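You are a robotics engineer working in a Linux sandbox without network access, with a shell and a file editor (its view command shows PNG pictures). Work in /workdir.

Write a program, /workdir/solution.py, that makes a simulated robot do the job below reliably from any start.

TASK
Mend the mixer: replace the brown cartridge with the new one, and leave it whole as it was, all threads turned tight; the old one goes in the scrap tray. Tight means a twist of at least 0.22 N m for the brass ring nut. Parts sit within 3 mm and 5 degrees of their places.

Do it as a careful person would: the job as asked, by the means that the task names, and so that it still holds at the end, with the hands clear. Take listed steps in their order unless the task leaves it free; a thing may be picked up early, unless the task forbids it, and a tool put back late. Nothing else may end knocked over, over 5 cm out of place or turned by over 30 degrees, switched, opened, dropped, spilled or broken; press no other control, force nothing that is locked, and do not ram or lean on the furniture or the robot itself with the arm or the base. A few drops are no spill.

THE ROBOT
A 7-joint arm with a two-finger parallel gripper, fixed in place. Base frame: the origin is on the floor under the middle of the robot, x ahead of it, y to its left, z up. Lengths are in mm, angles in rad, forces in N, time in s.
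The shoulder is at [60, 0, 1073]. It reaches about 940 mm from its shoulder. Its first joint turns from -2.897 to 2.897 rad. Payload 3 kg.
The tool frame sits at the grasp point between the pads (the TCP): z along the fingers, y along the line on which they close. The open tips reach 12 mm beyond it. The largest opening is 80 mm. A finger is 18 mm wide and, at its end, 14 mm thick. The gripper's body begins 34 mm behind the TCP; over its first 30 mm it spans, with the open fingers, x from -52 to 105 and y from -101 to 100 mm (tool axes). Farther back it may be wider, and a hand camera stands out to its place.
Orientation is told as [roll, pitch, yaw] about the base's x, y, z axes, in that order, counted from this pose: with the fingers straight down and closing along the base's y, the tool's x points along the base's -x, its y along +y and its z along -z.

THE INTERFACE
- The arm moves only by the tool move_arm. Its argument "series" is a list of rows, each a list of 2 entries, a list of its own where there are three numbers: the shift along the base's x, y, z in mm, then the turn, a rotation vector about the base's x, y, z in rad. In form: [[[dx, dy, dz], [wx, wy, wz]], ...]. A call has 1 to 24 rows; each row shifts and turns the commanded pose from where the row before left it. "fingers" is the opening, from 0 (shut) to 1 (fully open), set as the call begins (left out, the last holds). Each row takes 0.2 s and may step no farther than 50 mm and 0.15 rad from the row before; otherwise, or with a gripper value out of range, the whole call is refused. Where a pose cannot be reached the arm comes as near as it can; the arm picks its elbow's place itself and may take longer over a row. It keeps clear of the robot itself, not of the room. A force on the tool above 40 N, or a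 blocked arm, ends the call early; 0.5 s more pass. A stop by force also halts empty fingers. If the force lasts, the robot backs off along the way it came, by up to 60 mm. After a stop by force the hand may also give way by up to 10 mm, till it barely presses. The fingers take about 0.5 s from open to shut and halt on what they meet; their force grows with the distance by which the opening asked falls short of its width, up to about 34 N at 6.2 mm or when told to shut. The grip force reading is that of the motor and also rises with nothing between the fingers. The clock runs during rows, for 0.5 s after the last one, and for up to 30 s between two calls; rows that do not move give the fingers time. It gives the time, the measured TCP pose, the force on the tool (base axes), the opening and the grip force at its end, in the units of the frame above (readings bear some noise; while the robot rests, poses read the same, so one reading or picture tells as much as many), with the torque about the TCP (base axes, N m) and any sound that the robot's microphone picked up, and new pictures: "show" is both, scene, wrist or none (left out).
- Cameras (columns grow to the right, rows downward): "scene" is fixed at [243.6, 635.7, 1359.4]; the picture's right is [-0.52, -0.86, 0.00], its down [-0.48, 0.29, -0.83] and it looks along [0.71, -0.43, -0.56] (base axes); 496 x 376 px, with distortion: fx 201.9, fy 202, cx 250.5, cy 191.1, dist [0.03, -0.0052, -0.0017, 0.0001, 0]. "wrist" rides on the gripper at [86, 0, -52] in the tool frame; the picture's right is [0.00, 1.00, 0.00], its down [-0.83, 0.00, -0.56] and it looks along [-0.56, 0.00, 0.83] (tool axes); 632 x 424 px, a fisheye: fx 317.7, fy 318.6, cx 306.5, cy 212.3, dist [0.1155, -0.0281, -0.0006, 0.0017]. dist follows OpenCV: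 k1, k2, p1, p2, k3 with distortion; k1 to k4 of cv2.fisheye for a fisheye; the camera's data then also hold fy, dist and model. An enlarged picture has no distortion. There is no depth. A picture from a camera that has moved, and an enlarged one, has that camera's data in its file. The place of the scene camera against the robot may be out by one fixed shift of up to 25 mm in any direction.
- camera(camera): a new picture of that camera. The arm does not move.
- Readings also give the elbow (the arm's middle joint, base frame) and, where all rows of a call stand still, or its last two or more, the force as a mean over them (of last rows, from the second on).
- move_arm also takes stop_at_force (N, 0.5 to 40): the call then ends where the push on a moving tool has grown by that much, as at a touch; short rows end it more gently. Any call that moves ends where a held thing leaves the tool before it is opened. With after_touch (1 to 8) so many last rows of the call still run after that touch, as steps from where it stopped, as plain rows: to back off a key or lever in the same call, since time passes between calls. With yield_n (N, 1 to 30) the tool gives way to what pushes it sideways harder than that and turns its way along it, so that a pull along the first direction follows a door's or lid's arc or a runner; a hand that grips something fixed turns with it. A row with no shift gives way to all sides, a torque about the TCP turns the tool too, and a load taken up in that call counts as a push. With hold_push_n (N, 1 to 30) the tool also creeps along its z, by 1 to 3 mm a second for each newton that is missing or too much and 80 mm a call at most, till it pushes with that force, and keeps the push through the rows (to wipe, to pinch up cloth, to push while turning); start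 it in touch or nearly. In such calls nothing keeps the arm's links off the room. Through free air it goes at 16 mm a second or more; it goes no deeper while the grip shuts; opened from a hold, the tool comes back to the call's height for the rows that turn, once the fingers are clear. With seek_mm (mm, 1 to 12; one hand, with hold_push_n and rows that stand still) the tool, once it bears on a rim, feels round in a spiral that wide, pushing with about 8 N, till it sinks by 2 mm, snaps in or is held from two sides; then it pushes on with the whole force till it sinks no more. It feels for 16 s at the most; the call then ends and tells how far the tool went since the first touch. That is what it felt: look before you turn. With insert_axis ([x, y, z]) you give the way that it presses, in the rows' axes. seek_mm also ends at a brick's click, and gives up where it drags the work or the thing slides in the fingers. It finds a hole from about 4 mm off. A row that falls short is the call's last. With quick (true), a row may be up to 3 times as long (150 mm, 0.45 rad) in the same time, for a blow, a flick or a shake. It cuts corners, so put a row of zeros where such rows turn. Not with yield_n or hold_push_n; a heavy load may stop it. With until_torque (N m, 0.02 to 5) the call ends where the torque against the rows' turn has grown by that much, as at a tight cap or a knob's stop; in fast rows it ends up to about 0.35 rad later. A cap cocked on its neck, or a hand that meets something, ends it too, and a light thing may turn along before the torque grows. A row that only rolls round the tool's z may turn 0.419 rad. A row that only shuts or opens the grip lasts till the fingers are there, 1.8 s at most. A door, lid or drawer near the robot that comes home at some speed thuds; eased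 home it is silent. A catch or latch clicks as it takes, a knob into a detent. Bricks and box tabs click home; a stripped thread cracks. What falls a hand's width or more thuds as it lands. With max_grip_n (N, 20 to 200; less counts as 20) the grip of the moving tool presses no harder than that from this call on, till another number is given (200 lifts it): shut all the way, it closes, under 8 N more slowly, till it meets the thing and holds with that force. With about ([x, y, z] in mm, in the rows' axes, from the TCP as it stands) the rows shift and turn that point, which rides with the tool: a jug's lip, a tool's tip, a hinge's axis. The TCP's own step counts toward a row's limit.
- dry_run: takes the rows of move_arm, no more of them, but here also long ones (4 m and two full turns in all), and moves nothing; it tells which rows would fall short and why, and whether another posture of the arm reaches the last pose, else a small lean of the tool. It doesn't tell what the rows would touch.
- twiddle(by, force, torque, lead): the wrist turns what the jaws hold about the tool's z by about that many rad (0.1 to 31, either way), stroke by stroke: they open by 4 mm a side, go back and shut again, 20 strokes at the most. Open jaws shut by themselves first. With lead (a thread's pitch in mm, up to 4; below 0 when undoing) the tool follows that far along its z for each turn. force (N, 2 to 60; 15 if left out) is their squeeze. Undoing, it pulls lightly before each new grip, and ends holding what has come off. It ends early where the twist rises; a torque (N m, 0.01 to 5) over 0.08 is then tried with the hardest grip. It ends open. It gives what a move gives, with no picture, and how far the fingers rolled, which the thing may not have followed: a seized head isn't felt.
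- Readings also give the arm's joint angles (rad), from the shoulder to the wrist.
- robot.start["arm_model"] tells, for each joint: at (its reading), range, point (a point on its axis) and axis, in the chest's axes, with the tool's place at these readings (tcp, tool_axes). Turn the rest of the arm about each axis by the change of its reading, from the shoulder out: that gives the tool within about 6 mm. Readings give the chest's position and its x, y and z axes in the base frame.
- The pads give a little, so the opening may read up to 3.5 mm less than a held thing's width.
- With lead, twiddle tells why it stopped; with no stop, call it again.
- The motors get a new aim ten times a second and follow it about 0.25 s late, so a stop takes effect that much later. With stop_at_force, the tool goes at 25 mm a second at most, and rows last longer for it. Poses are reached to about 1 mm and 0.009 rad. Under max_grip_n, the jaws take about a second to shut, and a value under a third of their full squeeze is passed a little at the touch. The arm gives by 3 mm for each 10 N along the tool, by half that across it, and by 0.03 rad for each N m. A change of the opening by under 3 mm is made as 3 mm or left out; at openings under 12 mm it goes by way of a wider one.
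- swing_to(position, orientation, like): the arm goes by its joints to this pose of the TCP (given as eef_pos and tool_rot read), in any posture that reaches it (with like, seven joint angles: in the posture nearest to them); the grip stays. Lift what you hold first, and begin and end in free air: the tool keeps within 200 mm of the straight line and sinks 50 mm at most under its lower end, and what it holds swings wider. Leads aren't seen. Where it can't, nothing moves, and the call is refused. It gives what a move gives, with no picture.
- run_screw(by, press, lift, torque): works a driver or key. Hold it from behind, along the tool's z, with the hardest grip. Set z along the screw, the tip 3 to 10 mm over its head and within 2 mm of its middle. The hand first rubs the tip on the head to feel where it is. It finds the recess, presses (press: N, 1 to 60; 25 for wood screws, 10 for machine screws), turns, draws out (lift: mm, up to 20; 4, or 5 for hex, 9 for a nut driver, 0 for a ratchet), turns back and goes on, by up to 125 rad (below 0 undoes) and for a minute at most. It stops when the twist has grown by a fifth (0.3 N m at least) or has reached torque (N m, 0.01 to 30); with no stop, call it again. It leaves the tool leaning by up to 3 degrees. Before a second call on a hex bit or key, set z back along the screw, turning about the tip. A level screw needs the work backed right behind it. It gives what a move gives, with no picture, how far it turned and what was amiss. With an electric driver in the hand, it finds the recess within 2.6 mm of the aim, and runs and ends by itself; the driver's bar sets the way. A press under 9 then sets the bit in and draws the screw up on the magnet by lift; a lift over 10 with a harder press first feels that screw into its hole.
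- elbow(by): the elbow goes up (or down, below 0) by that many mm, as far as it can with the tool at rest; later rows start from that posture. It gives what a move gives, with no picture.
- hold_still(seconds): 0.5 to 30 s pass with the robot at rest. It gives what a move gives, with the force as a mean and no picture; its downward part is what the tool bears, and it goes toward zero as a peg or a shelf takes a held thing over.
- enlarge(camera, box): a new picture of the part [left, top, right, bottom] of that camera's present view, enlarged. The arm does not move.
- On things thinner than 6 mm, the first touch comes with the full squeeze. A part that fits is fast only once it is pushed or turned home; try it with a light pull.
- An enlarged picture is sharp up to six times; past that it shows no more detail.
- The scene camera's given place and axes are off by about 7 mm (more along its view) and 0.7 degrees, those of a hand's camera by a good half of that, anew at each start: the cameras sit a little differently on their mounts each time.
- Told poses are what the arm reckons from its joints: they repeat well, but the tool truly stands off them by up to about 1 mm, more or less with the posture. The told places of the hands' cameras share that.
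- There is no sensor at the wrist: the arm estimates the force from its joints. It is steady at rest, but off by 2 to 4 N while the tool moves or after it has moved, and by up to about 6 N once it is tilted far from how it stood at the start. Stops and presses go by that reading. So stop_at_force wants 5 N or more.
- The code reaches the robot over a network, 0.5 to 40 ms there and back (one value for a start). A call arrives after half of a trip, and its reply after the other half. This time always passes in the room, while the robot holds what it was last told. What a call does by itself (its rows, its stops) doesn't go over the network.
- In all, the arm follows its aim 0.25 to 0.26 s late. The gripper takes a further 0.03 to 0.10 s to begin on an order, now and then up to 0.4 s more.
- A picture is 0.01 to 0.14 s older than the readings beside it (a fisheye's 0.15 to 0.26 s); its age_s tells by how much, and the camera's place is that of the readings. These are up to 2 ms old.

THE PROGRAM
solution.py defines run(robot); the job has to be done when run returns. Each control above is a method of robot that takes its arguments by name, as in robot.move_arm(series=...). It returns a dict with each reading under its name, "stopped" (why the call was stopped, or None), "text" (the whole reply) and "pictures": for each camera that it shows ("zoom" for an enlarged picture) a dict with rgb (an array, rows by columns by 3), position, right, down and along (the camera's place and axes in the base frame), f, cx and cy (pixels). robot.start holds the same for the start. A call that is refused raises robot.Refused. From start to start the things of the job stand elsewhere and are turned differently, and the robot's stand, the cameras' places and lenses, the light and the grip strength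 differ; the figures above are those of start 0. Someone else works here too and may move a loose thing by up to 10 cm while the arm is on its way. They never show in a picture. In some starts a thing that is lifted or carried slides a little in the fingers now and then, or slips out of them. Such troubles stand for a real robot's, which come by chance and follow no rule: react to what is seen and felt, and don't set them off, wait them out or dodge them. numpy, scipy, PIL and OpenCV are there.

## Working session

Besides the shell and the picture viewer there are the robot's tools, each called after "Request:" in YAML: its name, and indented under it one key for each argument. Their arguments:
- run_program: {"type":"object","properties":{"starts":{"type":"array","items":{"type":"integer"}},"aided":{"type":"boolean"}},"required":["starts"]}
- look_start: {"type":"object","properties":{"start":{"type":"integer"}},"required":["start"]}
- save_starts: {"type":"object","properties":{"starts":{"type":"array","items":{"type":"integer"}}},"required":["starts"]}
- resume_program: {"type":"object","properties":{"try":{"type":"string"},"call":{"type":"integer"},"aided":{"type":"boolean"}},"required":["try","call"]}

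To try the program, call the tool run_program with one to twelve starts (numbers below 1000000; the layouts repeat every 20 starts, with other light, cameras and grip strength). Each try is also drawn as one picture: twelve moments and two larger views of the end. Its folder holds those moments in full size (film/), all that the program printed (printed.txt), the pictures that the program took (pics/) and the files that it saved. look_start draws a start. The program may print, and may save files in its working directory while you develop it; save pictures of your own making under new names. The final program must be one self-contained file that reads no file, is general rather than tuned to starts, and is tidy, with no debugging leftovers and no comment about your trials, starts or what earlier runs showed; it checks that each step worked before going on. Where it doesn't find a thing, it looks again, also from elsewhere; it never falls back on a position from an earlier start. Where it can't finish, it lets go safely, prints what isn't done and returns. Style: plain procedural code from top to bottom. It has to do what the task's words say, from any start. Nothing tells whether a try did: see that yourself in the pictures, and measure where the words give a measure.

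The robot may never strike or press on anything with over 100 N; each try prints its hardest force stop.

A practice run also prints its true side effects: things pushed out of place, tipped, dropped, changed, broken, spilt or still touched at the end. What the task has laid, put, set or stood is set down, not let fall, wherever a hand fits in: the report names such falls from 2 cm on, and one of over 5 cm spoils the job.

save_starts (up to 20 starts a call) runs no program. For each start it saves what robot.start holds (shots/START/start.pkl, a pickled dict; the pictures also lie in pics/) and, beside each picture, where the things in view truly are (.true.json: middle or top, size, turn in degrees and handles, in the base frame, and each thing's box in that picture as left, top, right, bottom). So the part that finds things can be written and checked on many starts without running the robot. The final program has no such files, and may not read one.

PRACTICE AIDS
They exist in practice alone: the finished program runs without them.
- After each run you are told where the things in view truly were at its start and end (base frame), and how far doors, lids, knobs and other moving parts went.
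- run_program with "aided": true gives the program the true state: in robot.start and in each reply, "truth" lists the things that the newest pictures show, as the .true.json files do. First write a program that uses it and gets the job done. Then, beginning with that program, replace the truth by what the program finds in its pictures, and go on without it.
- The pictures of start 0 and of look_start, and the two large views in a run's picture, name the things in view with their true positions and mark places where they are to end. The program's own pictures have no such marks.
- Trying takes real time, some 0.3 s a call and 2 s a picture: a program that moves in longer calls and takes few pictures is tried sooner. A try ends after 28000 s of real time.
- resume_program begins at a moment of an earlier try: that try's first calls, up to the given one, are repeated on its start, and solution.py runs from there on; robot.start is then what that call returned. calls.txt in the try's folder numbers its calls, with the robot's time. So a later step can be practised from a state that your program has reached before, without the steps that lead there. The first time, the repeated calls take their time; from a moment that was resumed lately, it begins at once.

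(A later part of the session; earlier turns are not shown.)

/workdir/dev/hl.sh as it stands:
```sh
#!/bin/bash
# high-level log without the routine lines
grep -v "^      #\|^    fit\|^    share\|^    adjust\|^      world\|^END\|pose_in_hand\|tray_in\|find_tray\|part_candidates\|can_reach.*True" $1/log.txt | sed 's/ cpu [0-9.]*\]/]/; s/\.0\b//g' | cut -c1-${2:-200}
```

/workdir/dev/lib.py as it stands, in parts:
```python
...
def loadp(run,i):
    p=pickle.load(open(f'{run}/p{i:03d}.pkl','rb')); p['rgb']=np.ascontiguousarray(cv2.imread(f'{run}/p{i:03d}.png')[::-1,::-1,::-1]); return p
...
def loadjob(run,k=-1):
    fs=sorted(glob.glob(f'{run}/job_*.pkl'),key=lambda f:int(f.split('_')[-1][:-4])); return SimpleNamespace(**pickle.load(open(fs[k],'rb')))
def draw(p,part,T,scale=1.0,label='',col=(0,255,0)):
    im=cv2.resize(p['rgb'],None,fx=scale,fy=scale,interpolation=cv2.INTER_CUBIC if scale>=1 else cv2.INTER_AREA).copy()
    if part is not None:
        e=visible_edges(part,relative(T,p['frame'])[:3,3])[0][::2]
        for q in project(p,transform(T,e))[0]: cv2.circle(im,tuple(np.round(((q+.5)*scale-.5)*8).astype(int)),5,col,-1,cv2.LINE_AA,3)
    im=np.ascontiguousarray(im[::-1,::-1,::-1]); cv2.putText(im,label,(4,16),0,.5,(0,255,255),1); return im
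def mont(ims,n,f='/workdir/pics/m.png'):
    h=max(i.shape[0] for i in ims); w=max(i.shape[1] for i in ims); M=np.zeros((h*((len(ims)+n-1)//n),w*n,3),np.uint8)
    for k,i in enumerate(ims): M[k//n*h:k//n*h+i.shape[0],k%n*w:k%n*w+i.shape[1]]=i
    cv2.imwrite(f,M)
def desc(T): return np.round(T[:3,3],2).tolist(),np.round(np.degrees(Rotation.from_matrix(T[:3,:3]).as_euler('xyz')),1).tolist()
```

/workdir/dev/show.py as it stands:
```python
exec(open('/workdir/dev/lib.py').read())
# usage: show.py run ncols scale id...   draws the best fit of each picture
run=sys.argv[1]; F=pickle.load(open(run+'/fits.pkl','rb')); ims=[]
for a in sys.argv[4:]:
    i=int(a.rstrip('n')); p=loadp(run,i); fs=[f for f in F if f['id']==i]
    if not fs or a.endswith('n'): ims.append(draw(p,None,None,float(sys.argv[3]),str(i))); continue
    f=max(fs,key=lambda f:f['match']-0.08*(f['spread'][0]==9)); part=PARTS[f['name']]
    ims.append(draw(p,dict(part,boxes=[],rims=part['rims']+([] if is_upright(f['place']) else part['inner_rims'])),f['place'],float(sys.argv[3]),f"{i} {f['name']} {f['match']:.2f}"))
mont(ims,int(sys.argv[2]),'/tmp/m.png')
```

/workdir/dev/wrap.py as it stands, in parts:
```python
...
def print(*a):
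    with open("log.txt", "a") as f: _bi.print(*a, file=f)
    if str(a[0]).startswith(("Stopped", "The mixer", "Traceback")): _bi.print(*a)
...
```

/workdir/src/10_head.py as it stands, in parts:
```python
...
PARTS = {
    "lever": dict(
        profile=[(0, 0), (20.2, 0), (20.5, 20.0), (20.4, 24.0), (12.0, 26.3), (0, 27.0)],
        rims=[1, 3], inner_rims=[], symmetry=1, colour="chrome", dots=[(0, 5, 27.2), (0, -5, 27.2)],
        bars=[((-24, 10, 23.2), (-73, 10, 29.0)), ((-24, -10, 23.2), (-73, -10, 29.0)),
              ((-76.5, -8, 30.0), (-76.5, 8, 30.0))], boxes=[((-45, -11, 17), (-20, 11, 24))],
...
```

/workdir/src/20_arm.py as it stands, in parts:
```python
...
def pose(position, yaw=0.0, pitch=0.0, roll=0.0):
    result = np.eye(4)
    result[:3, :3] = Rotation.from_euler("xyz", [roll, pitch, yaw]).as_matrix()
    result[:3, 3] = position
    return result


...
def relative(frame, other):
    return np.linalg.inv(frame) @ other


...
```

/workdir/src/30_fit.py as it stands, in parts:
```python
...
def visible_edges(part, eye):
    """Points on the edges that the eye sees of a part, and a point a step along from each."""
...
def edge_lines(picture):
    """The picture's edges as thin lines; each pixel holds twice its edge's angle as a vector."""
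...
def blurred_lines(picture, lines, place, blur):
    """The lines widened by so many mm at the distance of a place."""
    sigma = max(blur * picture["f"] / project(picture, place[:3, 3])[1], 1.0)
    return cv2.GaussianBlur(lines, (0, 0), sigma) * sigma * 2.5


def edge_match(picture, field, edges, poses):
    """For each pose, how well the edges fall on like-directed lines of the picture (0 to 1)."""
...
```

```bash
cd /workdir && for s in 47 49; do echo "### $s"; dev/hl.sh runs/028_start$s 190 | awk '/EVENT/{f=1} f' | tail -14; done; echo "### 48"; dev/hl.sh runs/028_start48 190 | awk '/EVENT/{f=1} f' | grep -v "pick_up\|set_right(" | head -70
```

```text
### 47
  inspect(ring, <[0, 0, 92] [0, 0, 0]>, False) -> <[-0.1, 0, 91.7] [-0.1, -0.1, 0.1]> TRUE [-0.8, 1.4, 92] yaw 0 tilt 0 [#78]
  locate(ring) -> <[-0.1, 0, 91.7] [-0.1, -0.1, 0.1]> TRUE [-0.8, 1.4, 92] yaw 0 tilt 0 [#78]
  choose_grip(ring, <[0, 0, 92] [0, 0, 0.1]>) -> <[0, 0, 106] [0, 0, 0.1]> [#78]
  grip(ring, <[0, 0, 106] [0, 0, 0.1]>, 32.70) -> True [#82]
  pick_up(ring) -> 0.00 [#84]
  choose_spot(ring) -> <[80, 224, 0] [0, 0, 0]> [#84]
  EVENT 89 DROP left the tool ring [-86. -42.] 74
  park(ring, 0.00) -> False [#89]
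  inspect(ring, <[-86.2, -42.3, 0] [0, 0, 0]>, True) -> <[-109.8, -27, 18.4] [90.2, 5.6, -177.4]> TRUE [-110.3, -20.9, -1] yaw -87 tilt 90 [#92]
  inspect(ring, <[-109.8, -27, 18.4] [90.2, 5.6, -177.4]>) -> <[-109.7, -26.3, 16.6] [90, 0, -176.5]> TRUE [-110.3, -20.9, -1] yaw -87 tilt 90 [#94]
  locate(ring) -> <[-109.7, -26.3, 16.6] [90, 0, -176.5]> TRUE [-110.3, -20.9, -1] yaw -87 tilt 90 [#94]
  choose_leaning_grip(ring) -> None [#94]
  give_up() -> None [#95]
Stopped because the ring lies where the hand cannot get at it. Not done: take off the ring, take off the nut, scrap the old cartridge, put on the new cartridge, put on the nut, put on the ri
### 49
  choose_grip(ring, <[0, 0, 92] [0, 0, 0.2]>) -> <[0, 0, 106] [0, 0, 0.2]> [#75]
  grip(ring, <[0, 0, 106] [0, 0, 0.2]>, 32.70) -> True [#79]
  pick_up(ring) -> 0.00 [#81]
  choose_spot(ring) -> <[-128, 240, 0] [0, 0, 0]> [#81]
  EVENT 86 DROP left the tool ring [-78. -38.] 74
  park(ring, 0.00) -> False [#86]
  inspect(ring, <[-77.6, -37.5, 0] [0, 0, 0]>, True) -> None TRUE [-41.2, -33.8, 0.7] yaw 11 tilt 166 [#89]
  inspect(ring, <[-36.1, -34.9, 0] [0, 0, 0]>, True) -> <[-39.6, -34.7, 8.4] [2.9, -14.1, -11.2]> TRUE [-41.2, -33.8, 0.7] yaw 11 tilt 166 [#93]
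  inspect(ring, <[-39.6, -34.7, 8.4] [2.9, -14.1, -11.2]>) -> <[-39.4, -34.6, 7.5] [2.7, -14.3, -11.3]> TRUE [-41.2, -33.8, 0.7] yaw 11 tilt 166 [#95]
  search_for(ring) -> <[-39.4, -34.6, 7.5] [2.7, -14.3, -11.3]> [#95]
  locate(ring) -> <[-39.4, -34.6, 7.5] [2.7, -14.3, -11.3]> TRUE [-41.2, -33.8, 0.7] yaw 11 tilt 166 [#95]
  choose_leaning_grip(ring) -> None [#95]
  give_up() -> None [#96]
Stopped because the ring lies where the hand cannot get at it. Not done: take off the ring, take off the nut, scrap the old cartridge, put on the new cartridge, put on the nut, put on the ri
### 48
  EVENT 40 DROP left the tool lever [-86.  38.] 74
  park(lever, 0.00) -> False [#40]
  inspect(lever, <[-85.5, 38.3, 0] [0, 0, -0]>, True) -> None TRUE [-173.6, 84.8, -5.6] yaw -162 tilt 177 [#43]
  inspect(lever, <[-141.5, 94.3, -0] [0, 0, -0]>, True) -> <[-118.1, 102.4, 27] [180, 2.3, 19.1]> TRUE [-173.6, 84.8, -5.6] yaw -162 tilt 177 [#47]
  inspect(lever, <[-118.1, 102.4, 27] [180, 2.3, 19.1]>) -> <[-118.3, 103, 27] [180, 2.3, 16]> TRUE [-173.6, 84.8, -5.6] yaw -162 tilt 177 [#49]
  search_for(lever) -> <[-118.3, 103, 27] [180, 2.3, 16]> [#49]
  locate(lever) -> <[-118.3, 103, 27] [180, 2.3, 16]> TRUE [-173.6, 84.8, -5.6] yaw -162 tilt 177 [#49]
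  inspect(new cartridge, <[-77.4, 108.6, 0] [0, 0, -0]>, False) -> <[-76.6, 110.3, 0] [0, 0, -0]> TRUE [-78, 109.5, -0.6] yaw 169 tilt 0 [#52]
  locate(new cartridge) -> <[-76.6, 110.3, 0] [0, 0, -0]> TRUE [-78, 109.5, -0.6] yaw 169 tilt 0 [#52]
  choose_leaning_grip(lever) -> None [#52]
  choose_drag(lever) -> (<[-118.8, 102.8, 39.8] [0, 0, 135]>, [-22.96, 55.43, 0]) [#53]
  draw_out(lever) -> None [#60]
  inspect(lever, <[-94.4, 158.6, 27] [180, 2.3, 16]>, False) -> None TRUE [-172.9, 85.6, -5.6] yaw -162 tilt 177 [#63]
  inspect(lever, <[-150.3, 92.8, -0] [0, 0, -0]>, True) -> <[-117.2, 103.1, 27] [180, 2.3, 19.1]> TRUE [-172.9, 85.6, -5.6] yaw -162 tilt 177 [#67]
  inspect(lever, <[-117.2, 103.1, 27] [180, 2.3, 19.1]>) -> <[-117.5, 103.5, 27] [180, 2.3, 17.7]> TRUE [-172.9, 85.6, -5.6] yaw -162 tilt 177 [#69]
  search_for(lever) -> <[-117.5, 103.5, 27] [180, 2.3, 17.7]> [#69]
  locate(lever) -> <[-117.5, 103.5, 27] [180, 2.3, 17.7]> TRUE [-172.9, 85.6, -5.6] yaw -162 tilt 177 [#69]
  inspect(new cartridge, <[-76.6, 110.3, 0] [0, 0, -0]>, False) -> <[-77, 109.7, 0] [0, 0, -0]> TRUE [-78, 109.5, -0.6] yaw 169 tilt 0 [#72]
  locate(new cartridge) -> <[-77, 109.7, 0] [0, 0, -0]> TRUE [-78, 109.5, -0.6] yaw 169 tilt 0 [#72]
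  choose_leaning_grip(lever) -> None [#72]
  choose_drag(lever) -> (<[-118, 103.3, 39.8] [0, 0, 157.5]>, [-22.96, 55.43, 0]) [#73]
  draw_out(lever) -> None [#80]
  inspect(lever, <[-94, 159.4, 27] [180, 2.3, 17.7]>, False) -> None TRUE [-171.5, 87, -5.6] yaw -162 tilt 177 [#83]
  inspect(lever, <[-149.6, 93.1, -0] [0, 0, -0]>, True) -> <[-114.9, 104.2, 27] [180, 2.3, 19.2]> TRUE [-171.5, 87, -5.6] yaw -162 tilt 177 [#87]
  inspect(lever, <[-114.9, 104.2, 27] [180, 2.3, 19.2]>) -> <[-115.6, 104.7, 27] [180, 2.3, 17.7]> TRUE [-171.5, 87, -5.6] yaw -162 tilt 177 [#89]
  search_for(lever) -> <[-115.6, 104.7, 27] [180, 2.3, 17.7]> [#89]
  locate(lever) -> <[-115.6, 104.7, 27] [180, 2.3, 17.7]> TRUE [-171.5, 87, -5.6] yaw -162 tilt 177 [#89]
  inspect(new cartridge, <[-77, 109.7, 0] [0, 0, -0]>, False) -> <[-76.5, 109.9, 0] [0, 0, -0]> TRUE [-77.3, 110.2, -0.6] yaw 169 tilt 0 [#92]
  locate(new cartridge) -> <[-76.5, 109.9, 0] [0, 0, -0]> TRUE [-77.3, 110.2, -0.6] yaw 169 tilt 0 [#92]
  choose_leaning_grip(lever) -> None [#92]
  choose_drag(lever) -> (<[-116.1, 104.6, 39.8] [0, 0, -67.5]>, [-22.96, 55.43, 0]) [#93]
  draw_out(lever) -> None [#100]
  inspect(lever, <[-91.6, 159.9, 27] [180, 2.3, 17.7]>, False) -> None TRUE [-171.5, 87, -5.6] yaw -162 tilt 177 [#103]
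  inspect(lever, <[-153.7, 92.5, -0] [0, 0, -0]>, True) -> <[-115, 104.6, 27] [180, 2.3, 19.2]> TRUE [-171.5, 87, -5.6] yaw -162 tilt 177 [#107]
  inspect(lever, <[-115, 104.6, 27] [180, 2.3, 19.2]>) -> <[-115.5, 105, 27] [180, 2.3, 17.8]> TRUE [-171.5, 87, -5.6] yaw -162 tilt 177 [#109]
  search_for(lever) -> <[-115.5, 105, 27] [180, 2.3, 17.8]> [#109]
  locate(lever) -> <[-115.5, 105, 27] [180, 2.3, 17.8]> TRUE [-171.5, 87, -5.6] yaw -162 tilt 177 [#109]
  inspect(new cartridge, <[-76.5, 109.9, 0] [0, 0, -0]>, False) -> <[-76.4, 109.9, 0] [0, 0, -0]> TRUE [-77.3, 110.2, -0.6] yaw 169 tilt 0 [#112]
  locate(new cartridge) -> <[-76.4, 109.9, 0] [0, 0, -0]> TRUE [-77.3, 110.2, -0.6] yaw 169 tilt 0 [#112]
  choose_leaning_grip(lever) -> None [#112]
  choose_drag(lever) -> (<[-116.1, 104.8, 39.8] [0, 0, -0]>, [-22.96, 55.43, 0]) [#113]
  draw_out(lever) -> None [#120]
  inspect(lever, <[-92.3, 159.8, 27] [180, 2.3, 17.8]>, False) -> None TRUE [-170, 87, -5.6] yaw -162 tilt 177 [#123]
  inspect(lever, <[-152.7, 93, -0] [0, 0, -0]>, True) -> <[-114.2, 105.1, 27] [180, 2.3, 19.2]> TRUE [-170, 87, -5.6] yaw -162 tilt 177 [#127]
  inspect(lever, <[-114.2, 105.1, 27] [180, 2.3, 19.2]>) -> <[-114.7, 105.5, 27] [180, 2.3, 17.8]> TRUE [-170, 87, -5.6] yaw -162 tilt 177 [#129]
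  search_for(lever) -> <[-114.7, 105.5, 27] [180, 2.3, 17.8]> [#129]
  locate(lever) -> <[-114.7, 105.5, 27] [180, 2.3, 17.8]> TRUE [-170, 87, -5.6] yaw -162 tilt 177 [#129]
  inspect(new cartridge, <[-76.4, 109.9, 0] [0, 0, -0]>, False) -> <[-76, 110.2, 0] [0, 0, -0]> TRUE [-76.6, 109.5, -0.6] yaw 167 tilt 0 [#132]
  locate(new cartridge) -> <[-76, 110.2, 0] [0, 0, -0]> TRUE [-76.6, 109.5, -0.6] yaw 167 tilt 0 [#132]
  choose_leaning_grip(lever) -> None [#132]
  choose_drag(lever) -> (<[-115.2, 105.3, 39.8] [0, 0, -90]>, [-42.43, 42.43, 0]) [#133]
  draw_out(lever) -> None [#140]
  inspect(lever, <[-114.1, 165.4, 27] [180, 2.3, 17.8]>, False) -> None TRUE [-170, 88.4, -5.6] yaw -162 tilt 177 [#143]
  inspect(lever, <[-158.7, 93.7, -0] [0, 0, -0]>, True) -> <[-113.8, 106.3, 27] [180, 2.3, 19.1]> TRUE [-170, 88.4, -5.6] yaw -162 tilt 177 [#147]
  inspect(lever, <[-113.8, 106.3, 27] [180, 2.3, 19.1]>) -> <[-114.1, 106.5, 27] [180, 2.3, 16]> TRUE [-170, 88.4, -5.6] yaw -162 tilt 177 [#149]
  search_for(lever) -> <[-114.1, 106.5, 27] [180, 2.3, 16]> [#149]
  locate(lever) -> <[-114.1, 106.5, 27] [180, 2.3, 16]> TRUE [-170, 88.4, -5.6] yaw -162 tilt 177 [#149]
  inspect(new cartridge, <[-76, 110.2, 0] [0, 0, -0]>, False) -> <[-75.4, 110.6, 0] [0, 0, -0]> TRUE [-75.9, 110.2, -0.6] yaw 166 tilt 0 [#152]
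  locate(new cartridge) -> <[-75.4, 110.6, 0] [0, 0, -0]> TRUE [-75.9, 110.2, -0.6] yaw 166 tilt 0 [#152]
  choose_leaning_grip(lever) -> None [#152]
  choose_drag(lever) -> (<[-114.7, 106.4, 39.8] [0, 0, 135]>, [-22.96, 55.43, 0]) [#153]
  draw_out(lever) -> None [#160]
  inspect(lever, <[-90.6, 161.7, 27] [180, 2.3, 16]>, False) -> None TRUE [-169.3, 89.1, -5.6] yaw -162 tilt 177 [#163]
  inspect(lever, <[-146.2, 97.5, -0] [0, 0, -0]>, True) -> <[-113.3, 106.9, 27] [180, 2.3, 19.4]> TRUE [-169.3, 89.1, -5.6] yaw -162 tilt 177 [#167]
  inspect(lever, <[-113.3, 106.9, 27] [180, 2.3, 19.4]>) -> <[-113.7, 107.5, 27] [180, 2.3, 17.8]> TRUE [-169.3, 89.1, -5.6] yaw -162 tilt 177 [#169]
  search_for(lever) -> <[-113.7, 107.5, 27] [180, 2.3, 17.8]> [#169]
  locate(lever) -> <[-113.7, 107.5, 27] [180, 2.3, 17.8]> TRUE [-169.3, 89.1, -5.6] yaw -162 tilt 177 [#169]
  inspect(new cartridge, <[-75.4, 110.6, 0] [0, 0, -0]>, False) -> <[-74.7, 110.7, 0] [0, 0, -0]> TRUE [-75.2, 110.9, -0.6] yaw 165 tilt 0 [#172]
  locate(new cartridge) -> <[-74.7, 110.7, 0] [0, 0, -0]> TRUE [-75.2, 110.9, -0.6] yaw 165 tilt 0 [#172]
  choose_leaning_grip(lever) -> None [#172]
```

```bash
cd /workdir && echo "### 50"; dev/hl.sh runs/028_start50 190 | awk '/EVENT/{f=1} f' | grep -v "pick_up\|set_right(" | head -60
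```

```text
### 50
  EVENT 40 DROP left the tool lever [-52. -46.] 98
  park(lever, 0.00) -> False [#40]
  inspect(lever, <[-51.7, -46.3, 0] [0, 0, 0]>, True) -> <[-79.4, -89.6, 27] [180, 2.3, -16.6]> TRUE [-134, -75.7, -4.7] yaw 166 tilt 177 [#43]
  inspect(lever, <[-79.4, -89.6, 27] [180, 2.3, -16.6]>) -> <[-79.5, -89.5, 27] [180, 2.3, -14.8]> TRUE [-134, -75.7, -4.7] yaw 166 tilt 177 [#45]
  locate(lever) -> <[-79.5, -89.5, 27] [180, 2.3, -14.8]> TRUE [-134, -75.7, -4.7] yaw 166 tilt 177 [#45]
  choose_leaning_grip(lever) -> (<[-79.6, -89.5, 25] [0, -0.1, 75.2]>, 40.50) [#46]
  grip(lever, <[-79.6, -89.5, 25] [0, -0.1, 75.2]>, 40.50, 11.00) -> True [#50]
  choose_spot(lever, (-0.61, 0.91)) -> <[0, 240, 0] [0, 0, 0]> [#52]
  set_down(lever, <[0.1, 240, 27] [-180, 2.3, 9.1]>, <[0, -0.1, 2] [179.9, 2.3, -90]>) -> True [#57]
  inspect(lever, <[0.1, 240, 27] [-180, 2.3, 9.1]>, False) -> <[1.2, 239.8, 27] [180, 2.3, 10.4]> TRUE [-54.9, 230.1, -4.7] yaw -171 tilt 177 [#60]
  inspect(lever, <[1.2, 239.8, 27] [180, 2.3, 10.4]>) -> <[1.2, 240.6, 27] [180, 2.3, 8.6]> TRUE [-54.9, 230.1, -4.7] yaw -171 tilt 177 [#62]
  locate(lever) -> <[1.2, 240.6, 27] [180, 2.3, 8.6]> TRUE [-54.9, 230.1, -4.7] yaw -171 tilt 177 [#62]
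  choose_leaning_grip(lever) -> (<[1.3, 240.6, 28.5] [0, -35, 98.6]>, 40.50) [#63]
  grip(lever, <[1.3, 240.6, 28.5] [0, -35, 98.6]>, 40.50, 11.00) -> True [#68]
  choose_spot(lever, (-0.61, 0.91)) -> <[0, 240, 0] [0, 0, 0]> [#70]
  set_down(lever, <[0.2, 238.5, 21.6] [92.9, 0.1, 6.8]>, <[-0.9, 0.1, -1.2] [145, 1.9, -91.3]>) -> True [#78]
  inspect(lever, <[0.2, 238.5, 21.6] [92.9, 0.1, 6.8]>, False) -> None TRUE [-21.7, 248.7, -10.7] yaw 73 tilt 87 [#82]
  inspect(lever, <[-3.1, 223.2, -0] [0, 0, 0]>, True) -> None TRUE [-21.7, 248.7, -10.7] yaw 73 tilt 87 [#86]
  inspect(lever, <[178.8, -306.3, -0] [0, 0, 0]>, True) -> None TRUE [-21.7, 248.7, -10.7] yaw 73 tilt 87 [#88]
  inspect(lever, <[-49.1, 211.1, -0] [0, 0, 0]>, True) -> None TRUE [-21.7, 248.7, -10.7] yaw 73 tilt 87 [#92]
  inspect(lever, <[-6.5, 247.2, 0] [0, 0, 0]>, True) -> None TRUE [-21.7, 248.7, -10.7] yaw 73 tilt 87 [#96]
  inspect(lever, <[50.3, 45.3, 0] [0, 0, 0]>, True) -> <[21, 43.3, 20.3] [90, -8, 89.6]> TRUE [-21.7, 248.7, -10.7] yaw 73 tilt 87 [#98]
  inspect(lever, <[21, 43.3, 20.3] [90, -8, 89.6]>) -> None TRUE [-21.7, 248.7, -10.7] yaw 73 tilt 87 [#100]
  inspect(lever, <[21, 43.3, 20.3] [90, -8, 89.6]>) -> None TRUE [-21.7, 248.7, -10.7] yaw 73 tilt 87 [#103]
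  inspect(lever, <[-48.4, 18.4, 0] [0, 0, 0]>, True) -> <[-32.5, -17.7, 23.4] [-101, 15.4, 2.6]> TRUE [-21.7, 248.7, -10.7] yaw 73 tilt 87 [#106]
  inspect(lever, <[-32.5, -17.7, 23.4] [-101, 15.4, 2.6]>) -> None TRUE [-21.7, 248.7, -10.7] yaw 73 tilt 87 [#108]
  inspect(lever, <[-32.5, -17.7, 23.4] [-101, 15.4, 2.6]>) -> None TRUE [-21.7, 248.7, -10.7] yaw 73 tilt 87 [#110]
  inspect(lever, <[118.9, 85.1, -0] [0, 0, 0]>, True) -> <[149.5, 83.5, 20.3] [90, -8, -172.3]> TRUE [-21.7, 248.7, -10.7] yaw 73 tilt 87 [#114]
  inspect(lever, <[149.5, 83.5, 20.3] [90, -8, -172.3]>) -> None TRUE [-21.7, 248.7, -10.7] yaw 73 tilt 87 [#116]
  inspect(lever, <[149.5, 83.5, 20.3] [90, -8, -172.3]>) -> None TRUE [-21.7, 248.7, -10.7] yaw 73 tilt 87 [#118]
  inspect(lever, <[-18.5, -23.3, -0] [0, 0, 0]>, True) -> None TRUE [-21.7, 248.7, -10.7] yaw 73 tilt 87 [#122]
  inspect(lever, <[-15.4, 55.9, 0] [0, 0, 105.4]>, True) -> None TRUE [-21.7, 248.7, -10.7] yaw 73 tilt 87 [#124]
  inspect(lever, <[26.3, 51.7, 0] [0, 0, 63]>, True) -> None TRUE [-21.7, 248.7, -10.7] yaw 73 tilt 87 [#126]
  inspect(lever, <[-49.1, 30.9, 0] [0, 0, 147.8]>, True) -> None TRUE [-21.7, 248.7, -10.7] yaw 73 tilt 87 [#128]
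  inspect(lever, <[54.3, 20.4, 0] [0, 0, 20.6]>, True) -> <[21.2, -22.7, 20.3] [-90, -8, -90.8]> TRUE [-21.7, 248.7, -10.7] yaw 73 tilt 87 [#130]
  inspect(lever, <[21.2, -22.7, 20.3] [-90, -8, -90.8]>) -> None TRUE [-21.7, 248.7, -10.7] yaw 73 tilt 87 [#132]
  inspect(lever, <[21.2, -22.7, 20.3] [-90, -8, -90.8]>) -> <[24.5, -33, 21.9] [-101.3, -2.1, -87.3]> TRUE [-21.7, 248.7, -10.7] yaw 73 tilt 87 [#134]
  inspect(lever, <[53.9, -21.5, 0] [0, 0, -21.8]>, True) -> <[20.4, -42.1, 20.3] [-90, -8, -89.3]> TRUE [-21.7, 248.7, -10.7] yaw 73 tilt 87 [#137]
  inspect(lever, <[20.4, -42.1, 20.3] [-90, -8, -89.3]>) -> <[25, -41.6, 25.8] [-100.9, 3.9, -88.7]> TRUE [-21.7, 248.7, -10.7] yaw 73 tilt 87 [#139]
  search_for(lever) -> <[25, -41.6, 25.8] [-100.9, 3.9, -88.7]> [#139]
  locate(lever) -> <[25, -41.6, 25.8] [-100.9, 3.9, -88.7]> TRUE [-21.7, 248.7, -10.7] yaw 73 tilt 87 [#139]
  choose_leaning_grip(lever) -> None [#139]
  choose_drag(lever) -> (<[38.3, -41.1, 60.1] [0, 51.6, -112.4]>, [22.96, -55.43, 0]) [#140]
  draw_out(lever) -> None [#149]
  inspect(lever, <[48.1, -97, 25.8] [-100.9, 3.9, -88.7]>, False) -> None TRUE [-21.7, 248.7, -10.7] yaw 73 tilt 87 [#153]
  inspect(lever, <[-10, 245.6, 0] [0, 0, 0]>, True) -> None TRUE [-21.7, 248.7, -10.7] yaw 73 tilt 87 [#157]
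  inspect(lever, <[33.3, 25.8, 0] [0, 0, 0]>, True) -> <[5.1, 8.8, 27.3] [-90, -8, 61.8]> TRUE [-21.7, 248.7, -10.7] yaw 73 tilt 87 [#159]
  inspect(lever, <[5.1, 8.8, 27.3] [-90, -8, 61.8]>) -> None TRUE [-21.7, 248.7, -10.7] yaw 73 tilt 87 [#161]
  inspect(lever, <[5.1, 8.8, 27.3] [-90, -8, 61.8]>) -> None TRUE [-21.7, 248.7, -10.7] yaw 73 tilt 87 [#163]
  inspect(lever, <[-49.2, 9.5, 0] [0, 0, 0]>, True) -> None TRUE [-21.7, 248.7, -10.7] yaw 73 tilt 87 [#165]
  inspect(lever, <[1.2, 230.8, -0] [0, 0, 0]>, True) -> None TRUE [-21.7, 248.7, -10.7] yaw 73 tilt 87 [#169]
  inspect(lever, <[268.1, 114.3, -0] [0, 0, 0]>, True) -> None TRUE [-21.7, 248.7, -10.7] yaw 73 tilt 87 [#171]
  inspect(lever, <[-21, -19.3, -0] [0, 0, 0]>, True) -> None TRUE [-21.7, 248.7, -10.7] yaw 73 tilt 87 [#175]
  inspect(lever, <[-160.8, 246.8, -0] [0, 0, 0]>, True) -> None TRUE [-21.7, 248.7, -10.7] yaw 73 tilt 87 [#177]
  inspect(lever, <[-4.5, 214, -0] [0, 0, 0]>, True) -> <[-3.7, 240.7, 20.3] [90, -8, 2.5]> TRUE [-21.7, 248.7, -10.7] yaw 73 tilt 87 [#181]
  inspect(lever, <[-3.7, 240.7, 20.3] [90, -8, 2.5]>) -> None TRUE [-21.7, 248.7, -10.7] yaw 73 tilt 87 [#183]
  inspect(lever, <[-3.7, 240.7, 20.3] [90, -8, 2.5]>) -> None TRUE [-21.7, 248.7, -10.7] yaw 73 tilt 87 [#185]
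  inspect(lever, <[157.8, -170.6, -0] [0, 0, 0]>, True) -> <[182.7, -177.7, 22.2] [-82.6, -8.2, 171.6]> TRUE [-21.7, 248.7, -10.7] yaw 73 tilt 87 [#187]
  inspect(lever, <[182.7, -177.7, 22.2] [-82.6, -8.2, 171.6]>) -> <[181.7, -175.6, 20.3] [-90, -8, -170.2]> TRUE [-21.7, 248.7, -10.7] yaw 73 tilt 87 [#189]
  inspect(lever, <[182.7, -177.7, 22.2] [-82.6, -8.2, 171.6]>) -> None TRUE [-21.7, 248.7, -10.7] yaw 73 tilt 87 [#191]
```

```bash
cd /workdir && grep -A9 "fit p082\|fit p086\|fit p181" runs/028_start50/log.txt | grep "fit p082\|fit p086\|fit p181\|share" | cut -c1-120 | head -40; sed -n '/choose_drag/,/draw_out/p' runs/028_start48/log.txt | head -9 | cut -c1-220; python dev/show.py runs/028_start50 3 0.7 82n 86n 181 183n 96n 45n
```

```text
    fit p082 lever <[9.4, 234.5, 0.0] [0.0, 0.0, 10.9]> match 0.19
    fit p082 lever <[-3.0, 229.7, 27.0] [180.0, 2.3, 13.5]> match 0.19
    fit p082 lever <[3.3, 240.5, 20.3] [90.0, -8.0, 5.3]> match 0.32
    fit p082 lever <[0.1, 223.4, 20.3] [-90.0, -8.0, 33.3]> match 0.17
    fit p082 lever <[9.2, 236.5, 8.1] [-0.0, -23.5, 16.0]> match 0.19
    fit p082 lever <[8.1, 233.8, 4.2] [-1.5, -0.9, 10.6]> match 0.21
    fit p082 lever <[-3.9, 229.7, 21.0] [174.1, -14.7, 14.6]> match 0.24
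    fit p082 lever <[-2.9, 240.0, 15.1] [87.0, -3.2, 5.3]> match 0.50
    fit p082 lever <[3.6, 223.5, 14.1] [-99.9, -24.3, 36.0]> match 0.29
    fit p082 lever <[12.5, 237.0, 8.6] [-0.6, -31.0, 15.0]> match 0.21
    fit p086 lever <[12.7, 235.1, 0.0] [0.0, 0.0, 9.5]> match 0.19
    fit p086 lever <[4.4, 233.2, 27.0] [180.0, 2.3, 11.7]> match 0.22
    fit p086 lever <[-4.1, 241.1, 20.3] [90.0, -8.0, 4.2]> match 0.32
    fit p086 lever <[-20.6, 192.0, 20.3] [-90.0, -8.0, 1.6]> match 0.25
    fit p086 lever <[26.0, 237.7, 8.1] [0.0, -23.5, 10.9]> match 0.21
    fit p086 lever <[11.9, 234.7, -13.8] [-1.2, 17.2, 11.5]> match 0.27
    fit p086 lever <[-1.6, 230.2, 19.1] [-177.4, -18.9, 14.4]> match 0.26
    fit p086 lever <[-2.7, 241.2, 14.7] [90.9, -34.9, 4.7]> match 0.47
    fit p086 lever <[-20.5, 191.9, 20.8] [-91.9, -19.7, 1.8]> match 0.31
    fit p086 lever <[19.1, 237.1, -1.9] [1.7, -11.1, 10.7]> match 0.23
    fit p181 lever <[2.1, 228.3, 0.0] [0.0, 0.0, 10.3]> match 0.19
    fit p181 lever <[-2.1, 226.7, 27.0] [180.0, 2.3, 21.0]> match 0.19
    fit p181 lever <[-3.7, 240.7, 20.3] [90.0, -8.0, 2.5]> match 0.37
    fit p181 lever <[14.5, 191.3, 20.3] [-90.0, -8.0, 3.5]> match 0.32
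    fit p181 lever <[25.9, 239.1, 8.1] [0.0, -23.5, 11.5]> match 0.22
    fit p181 lever <[1.7, 233.9, 3.6] [-0.5, 21.2, 8.9]> match 0.23
    fit p181 lever <[-6.6, 225.4, 29.8] [177.8, -6.3, 20.5]> match 0.22
    fit p181 lever <[-2.6, 240.6, 16.6] [88.5, -18.7, 3.0]> match 0.44
    fit p181 lever <[14.5, 191.3, 20.3] [-90.2, -8.0, 3.5]> match 0.32
    fit p181 lever <[27.8, 239.6, 7.3] [0.2, -26.3, 11.6]> match 0.23
    share 1.00
  choose_drag(lever) -> (<[-118.8, 102.8, 39.8] [0.0, 0.0, 135.0]>, [-22.96, 55.43, 0.0]) [#53 cpu 0.1]
      #54 t111.9 d[-24.5, -32.9, 0.5] w2.35 {'fingers': 0.0} <[-118.2, 103.8, 164.8] [-0.1, 0.0, 134.8]> F [0.3, -0.4, -0.2] Tz 0.08 o 0.0 30.9  
      #55 t113.6 d[0.3, -1.1, -85.0] w0.00  <[-118.9, 102.0, 79.0] [0.1, -0.2, 135.1]> F [0.0, -1.1, -1.1] Tz 0.03 o 0.0 30.4  
      #56 t115.5 d[-0.5, 0.7, -31.2] w-0.00 {'stop_at_force': 10} <[-118.8, 103.2, 48.3] [0.1, -0.2, 135.1]> F [1.2, 0.1, -0.3] Tz 0.19 o 0.0 31.0  
      #57 t118.1 d[0.0, 0.0, -14.0] w0.00 {'stop_at_force': 7} <[-117.9, 103.0, 39.2] [0.2, -0.2, 135.1]> F [1.9, 0.2, 0.9] Tz -0.08 o 0.0 30.5 STOP stopped in row 10: the force on the tool changed by as much as was aske
      #58 t121.6 d[-23.0, 55.4, 0.0] w-0.00 {'stop_at_force': 20} <[-95.6, 158.9, 39.1] [0.2, -0.3, 135.1]> F [1.2, -0.8, 0.5] Tz 0.1 o 0.0 30.2  
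      #59 t123.1 d[0.1, 0.2, 40.0] w-0.00  <[-95.2, 158.3, 78.8] [0.1, -0.2, 135.1]> F [1.4, -0.4, -0.8] Tz -0.21 o 0.0 30.5  
      #60 t124.7 d[0.0, 0.0, 85.8] w0.00  <[-95.9, 158.6, 165.2] [0.0, -0.1, 135.1]> F [0.6, 0.5, 0.0] Tz 0.04 o 0.0 29.7  
  draw_out(lever) -> None [#60 cpu 0.1]
```

View /tmp/m.png

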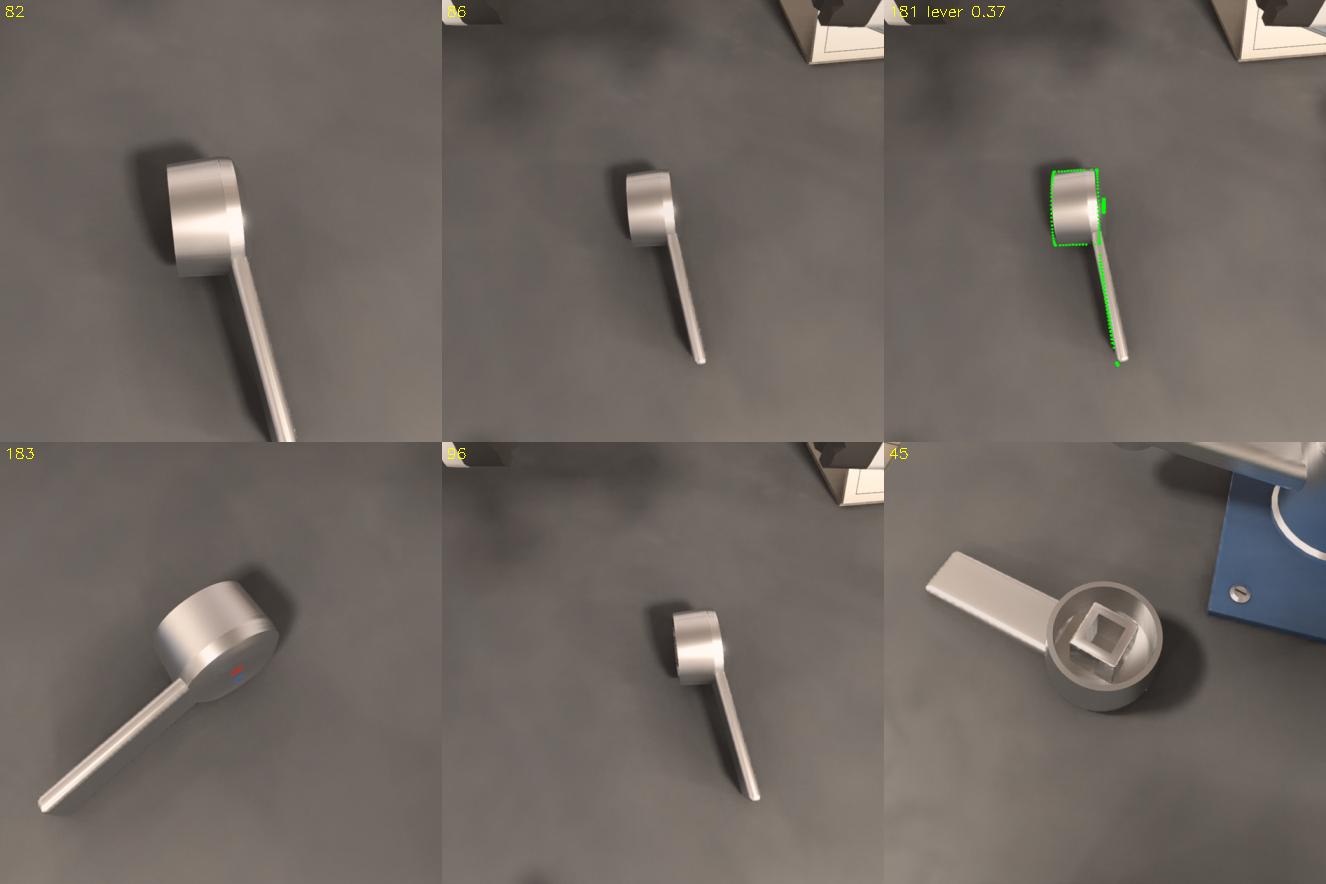

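```bash
cd /workdir && cat dev/lib.py | head -50; cat dev/show.py; cat dev/t_inspect.py; cat dev/t_grips.py | head -30
```

```text
import pickle,glob,time,sys,os
src=''.join(open(f).read() for f in sorted(glob.glob('/workdir/src/*.py'))); exec(src)
def loadp(run,i):
    p=pickle.load(open(f'{run}/p{i:03d}.pkl','rb')); p['rgb']=np.ascontiguousarray(cv2.imread(f'{run}/p{i:03d}.png')[::-1,::-1,::-1]); return p
def ids(run): return sorted(int(os.path.basename(f)[1:-4]) for f in glob.glob(f'{run}/p[0-9]*.pkl'))
def loadjob(run,k=-1):
    fs=sorted(glob.glob(f'{run}/job_*.pkl'),key=lambda f:int(f.split('_')[-1][:-4])); return SimpleNamespace(**pickle.load(open(fs[k],'rb')))
def draw(p,part,T,scale=1.0,label='',col=(0,255,0)):
    im=cv2.resize(p['rgb'],None,fx=scale,fy=scale,interpolation=cv2.INTER_CUBIC if scale>=1 else cv2.INTER_AREA).copy()
    if part is not None:
        e=visible_edges(part,relative(T,p['frame'])[:3,3])[0][::2]
        for q in project(p,transform(T,e))[0]: cv2.circle(im,tuple(np.round(((q+.5)*scale-.5)*8).astype(int)),5,col,-1,cv2.LINE_AA,3)
    im=np.ascontiguousarray(im[::-1,::-1,::-1]); cv2.putText(im,label,(4,16),0,.5,(0,255,255),1); return im
def mont(ims,n,f='/workdir/pics/m.png'):
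    h=max(i.shape[0] for i in ims); w=max(i.shape[1] for i in ims); M=np.zeros((h*((len(ims)+n-1)//n),w*n,3),np.uint8)
    for k,i in enumerate(ims): M[k//n*h:k//n*h+i.shape[0],k%n*w:k%n*w+i.shape[1]]=i
    cv2.imwrite(f,M)
def desc(T): return np.round(T[:3,3],2).tolist(),np.round(np.degrees(Rotation.from_matrix(T[:3,:3]).as_euler('xyz')),1).tolist()
exec(open('/workdir/dev/lib.py').read())
# usage: show.py run ncols scale id...   draws the best fit of each picture
run=sys.argv[1]; F=pickle.load(open(run+'/fits.pkl','rb')); ims=[]
for a in sys.argv[4:]:
    i=int(a.rstrip('n')); p=loadp(run,i); fs=[f for f in F if f['id']==i]
    if not fs or a.endswith('n'): ims.append(draw(p,None,None,float(sys.argv[3]),str(i))); continue
    f=max(fs,key=lambda f:f['match']-0.08*(f['spread'][0]==9)); part=PARTS[f['name']]
    ims.append(draw(p,dict(part,boxes=[],rims=part['rims']+([] if is_upright(f['place']) else part['inner_rims'])),f['place'],float(sys.argv[3]),f"{i} {f['name']} {f['match']:.2f}"))
mont(ims,int(sys.argv[2]),'/tmp/m.png')
exec(open("/workdir/dev/t_map.py").read().rsplit("\nif __name__",1)[0])
N={"lever": "chrome lever", "dome": "chrome dome", "ring": "red limit ring", "nut": "brass ring nut","old cartridge": "brown cartridge", "new cartridge": "cartridge"}
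_fit=fit_part; REC=[]
def fit_part(*a):
    r=_fit(*a); REC.append(r); return r
for run in sorted(sum((glob.glob(a) for a in sys.argv[1:]),[])):
    job=upgrade(loadjob(run,0)); L=open(run+'/log.txt').read()
    for f in pickle.load(open(run+'/fits.pkl','rb')):
        if f['spread'][0] not in (50,0.3): continue
        m=re.search(r'\n  inspect\(([a-z ]+), .*\[#%d '%f['id'],L)
        if not m: continue
        name=m.group(1); p=loadp(run,f['id']); rough=f['spread'][0]==50 and (f['search'] is None or f['search'][:,0].max()>12)
        look=lambda *a: p; REC.clear(); t=time.time()
        r=inspect(job,name,f['guess'],rough)
        was='None' not in m.group(0)
        same=r is not None and np.linalg.norm(r[:3,3]-f['place'][:3,3])<0.7 and is_upright(r) and (name!='lever' or abs(yaw_of(relative(r,f['place'])))<0.02)
        if not(same and was and len(REC)==1):
            print(run[-2:],f['id'],name,'mixer' if f['spread'][0]==0.3 else 'rough' if rough else 'bench','old',was,round(f['match'],2),'| new',[round(float(x[1]),2) for x in REC],'same' if same else r is not None and desc(relative(job.mixer,r)),round(time.time()-t,1),flush=True)
exec(open('/workdir/dev/lib.py').read())
import re
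def upgrade(job):
    if hasattr(job,'strangers'):
        pts=job.strangers[:len(job.strangers)//3][::2]-[0,0,10]
        job.leaflet=np.vstack([pts+job.mixer[:3,:3]@[LEAFLET_SLOPE,0,1]*h for h in range(10,270,25)])
    job.missed_grips=[]; return job
if __name__=='__main__':
  for run in sorted(glob.glob('runs/02[23]_*')):
    job=upgrade(loadjob(run,4)); out=[]
    L=open(run+'/log.txt').read(); m=re.search(r'find_key\(.*-> <\[.*\] \[.*, (.*)\]>',L)
    for name in COVERS+['new cartridge']:
        place=job.places[name]
        if name=='new cartridge' and m: place=pose(place[:3,3],yaw_of(job.mixer)+np.radians(float(m.group(1))))
        h=choose_grip(job,name,place)
        out.append(None if h is None else (round(clearance(h,PARTS[name]['width']+PLAY,obstacles(job,name))),round(np.degrees(yaw_of(relative(job.mixer,h))))))
    t=time.time(); s=choose_spot(job,'nut',LEANS)
    print(run[5:],out,'lean spot',relative(job.mixer,s)[:2,3].round(),round(reach_to(job,s)[0]),round(time.time()-t,1))
```

```bash
cd /workdir && cat > /tmp/lv.py <<'EOF'
exec(open('/workdir/dev/lib.py').read())
run='runs/028_start50'; job=loadjob(run,0); M=job.mixer
part=dict(PARTS['lever'],boxes=[],dots=[],bars=[])
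P=[loadp(run,i) for i in (82,86,96,181,183,185)]
T0=M@pose([-2.9,240.5,20.3],np.radians(4.5),np.radians(-8),np.pi/2)
def handle(h):
    z0,z1,t,w,tip=h
    return [((-23,y,z0-d),(-73,y,z1-d)) for y in (w,-w) for d in (0,t)]
Ls=[edge_lines(p) for p in P]
def model(x): return T0@pose([x[0],x[1],x[2]],x[3]/40,x[4]/40,x[5]/40)
def score(x,F,withbars):
    T=model(x); pt=dict(part,bars=handle(x[6:11]) if withbars else [])
    return -np.mean([edge_match(p,f,visible_edges(pt,relative(T,p['frame'])[:3,3]),T[None])[0] for p,f in zip(P,F)])
x=np.r_[np.zeros(6),25,33,5,10,76]
for blur in (1.0,0.5,0.3):
    F=[blurred_lines(p,l,T0,blur) for p,l in zip(P,Ls)]
    r=minimize(lambda y: score(np.r_[y,x[6:]],F,False),x[:6],method='Powell',options=dict(maxfev=300)); x[:6]=r.x; print(blur,r.fun,desc(relative(M,model(x))))
T=model(x); ims=[]
for k in (0,4,5):
    p=P[k]; pt=dict(part,bars=PARTS['lever']['bars']); ims.append(draw(p,pt,T,1.0))
mont(ims,3,'/tmp/m.png'); pickle.dump(T,open('/tmp/T.pkl','wb'))
EOF
OMP_NUM_THREADS=1 python /tmp/lv.py
```

```text
1.0 -0.7266023719426044 ([-4.23, 239.75, 19.54], [85.7, -9.2, 5.5])
0.5 -0.585692406157394 ([-4.07, 239.44, 19.49], [84.6, -9.2, 5.5])
0.3 -0.47016650562461376 ([-4.0, 239.43, 19.46], [84.6, -9.2, 5.5])
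```

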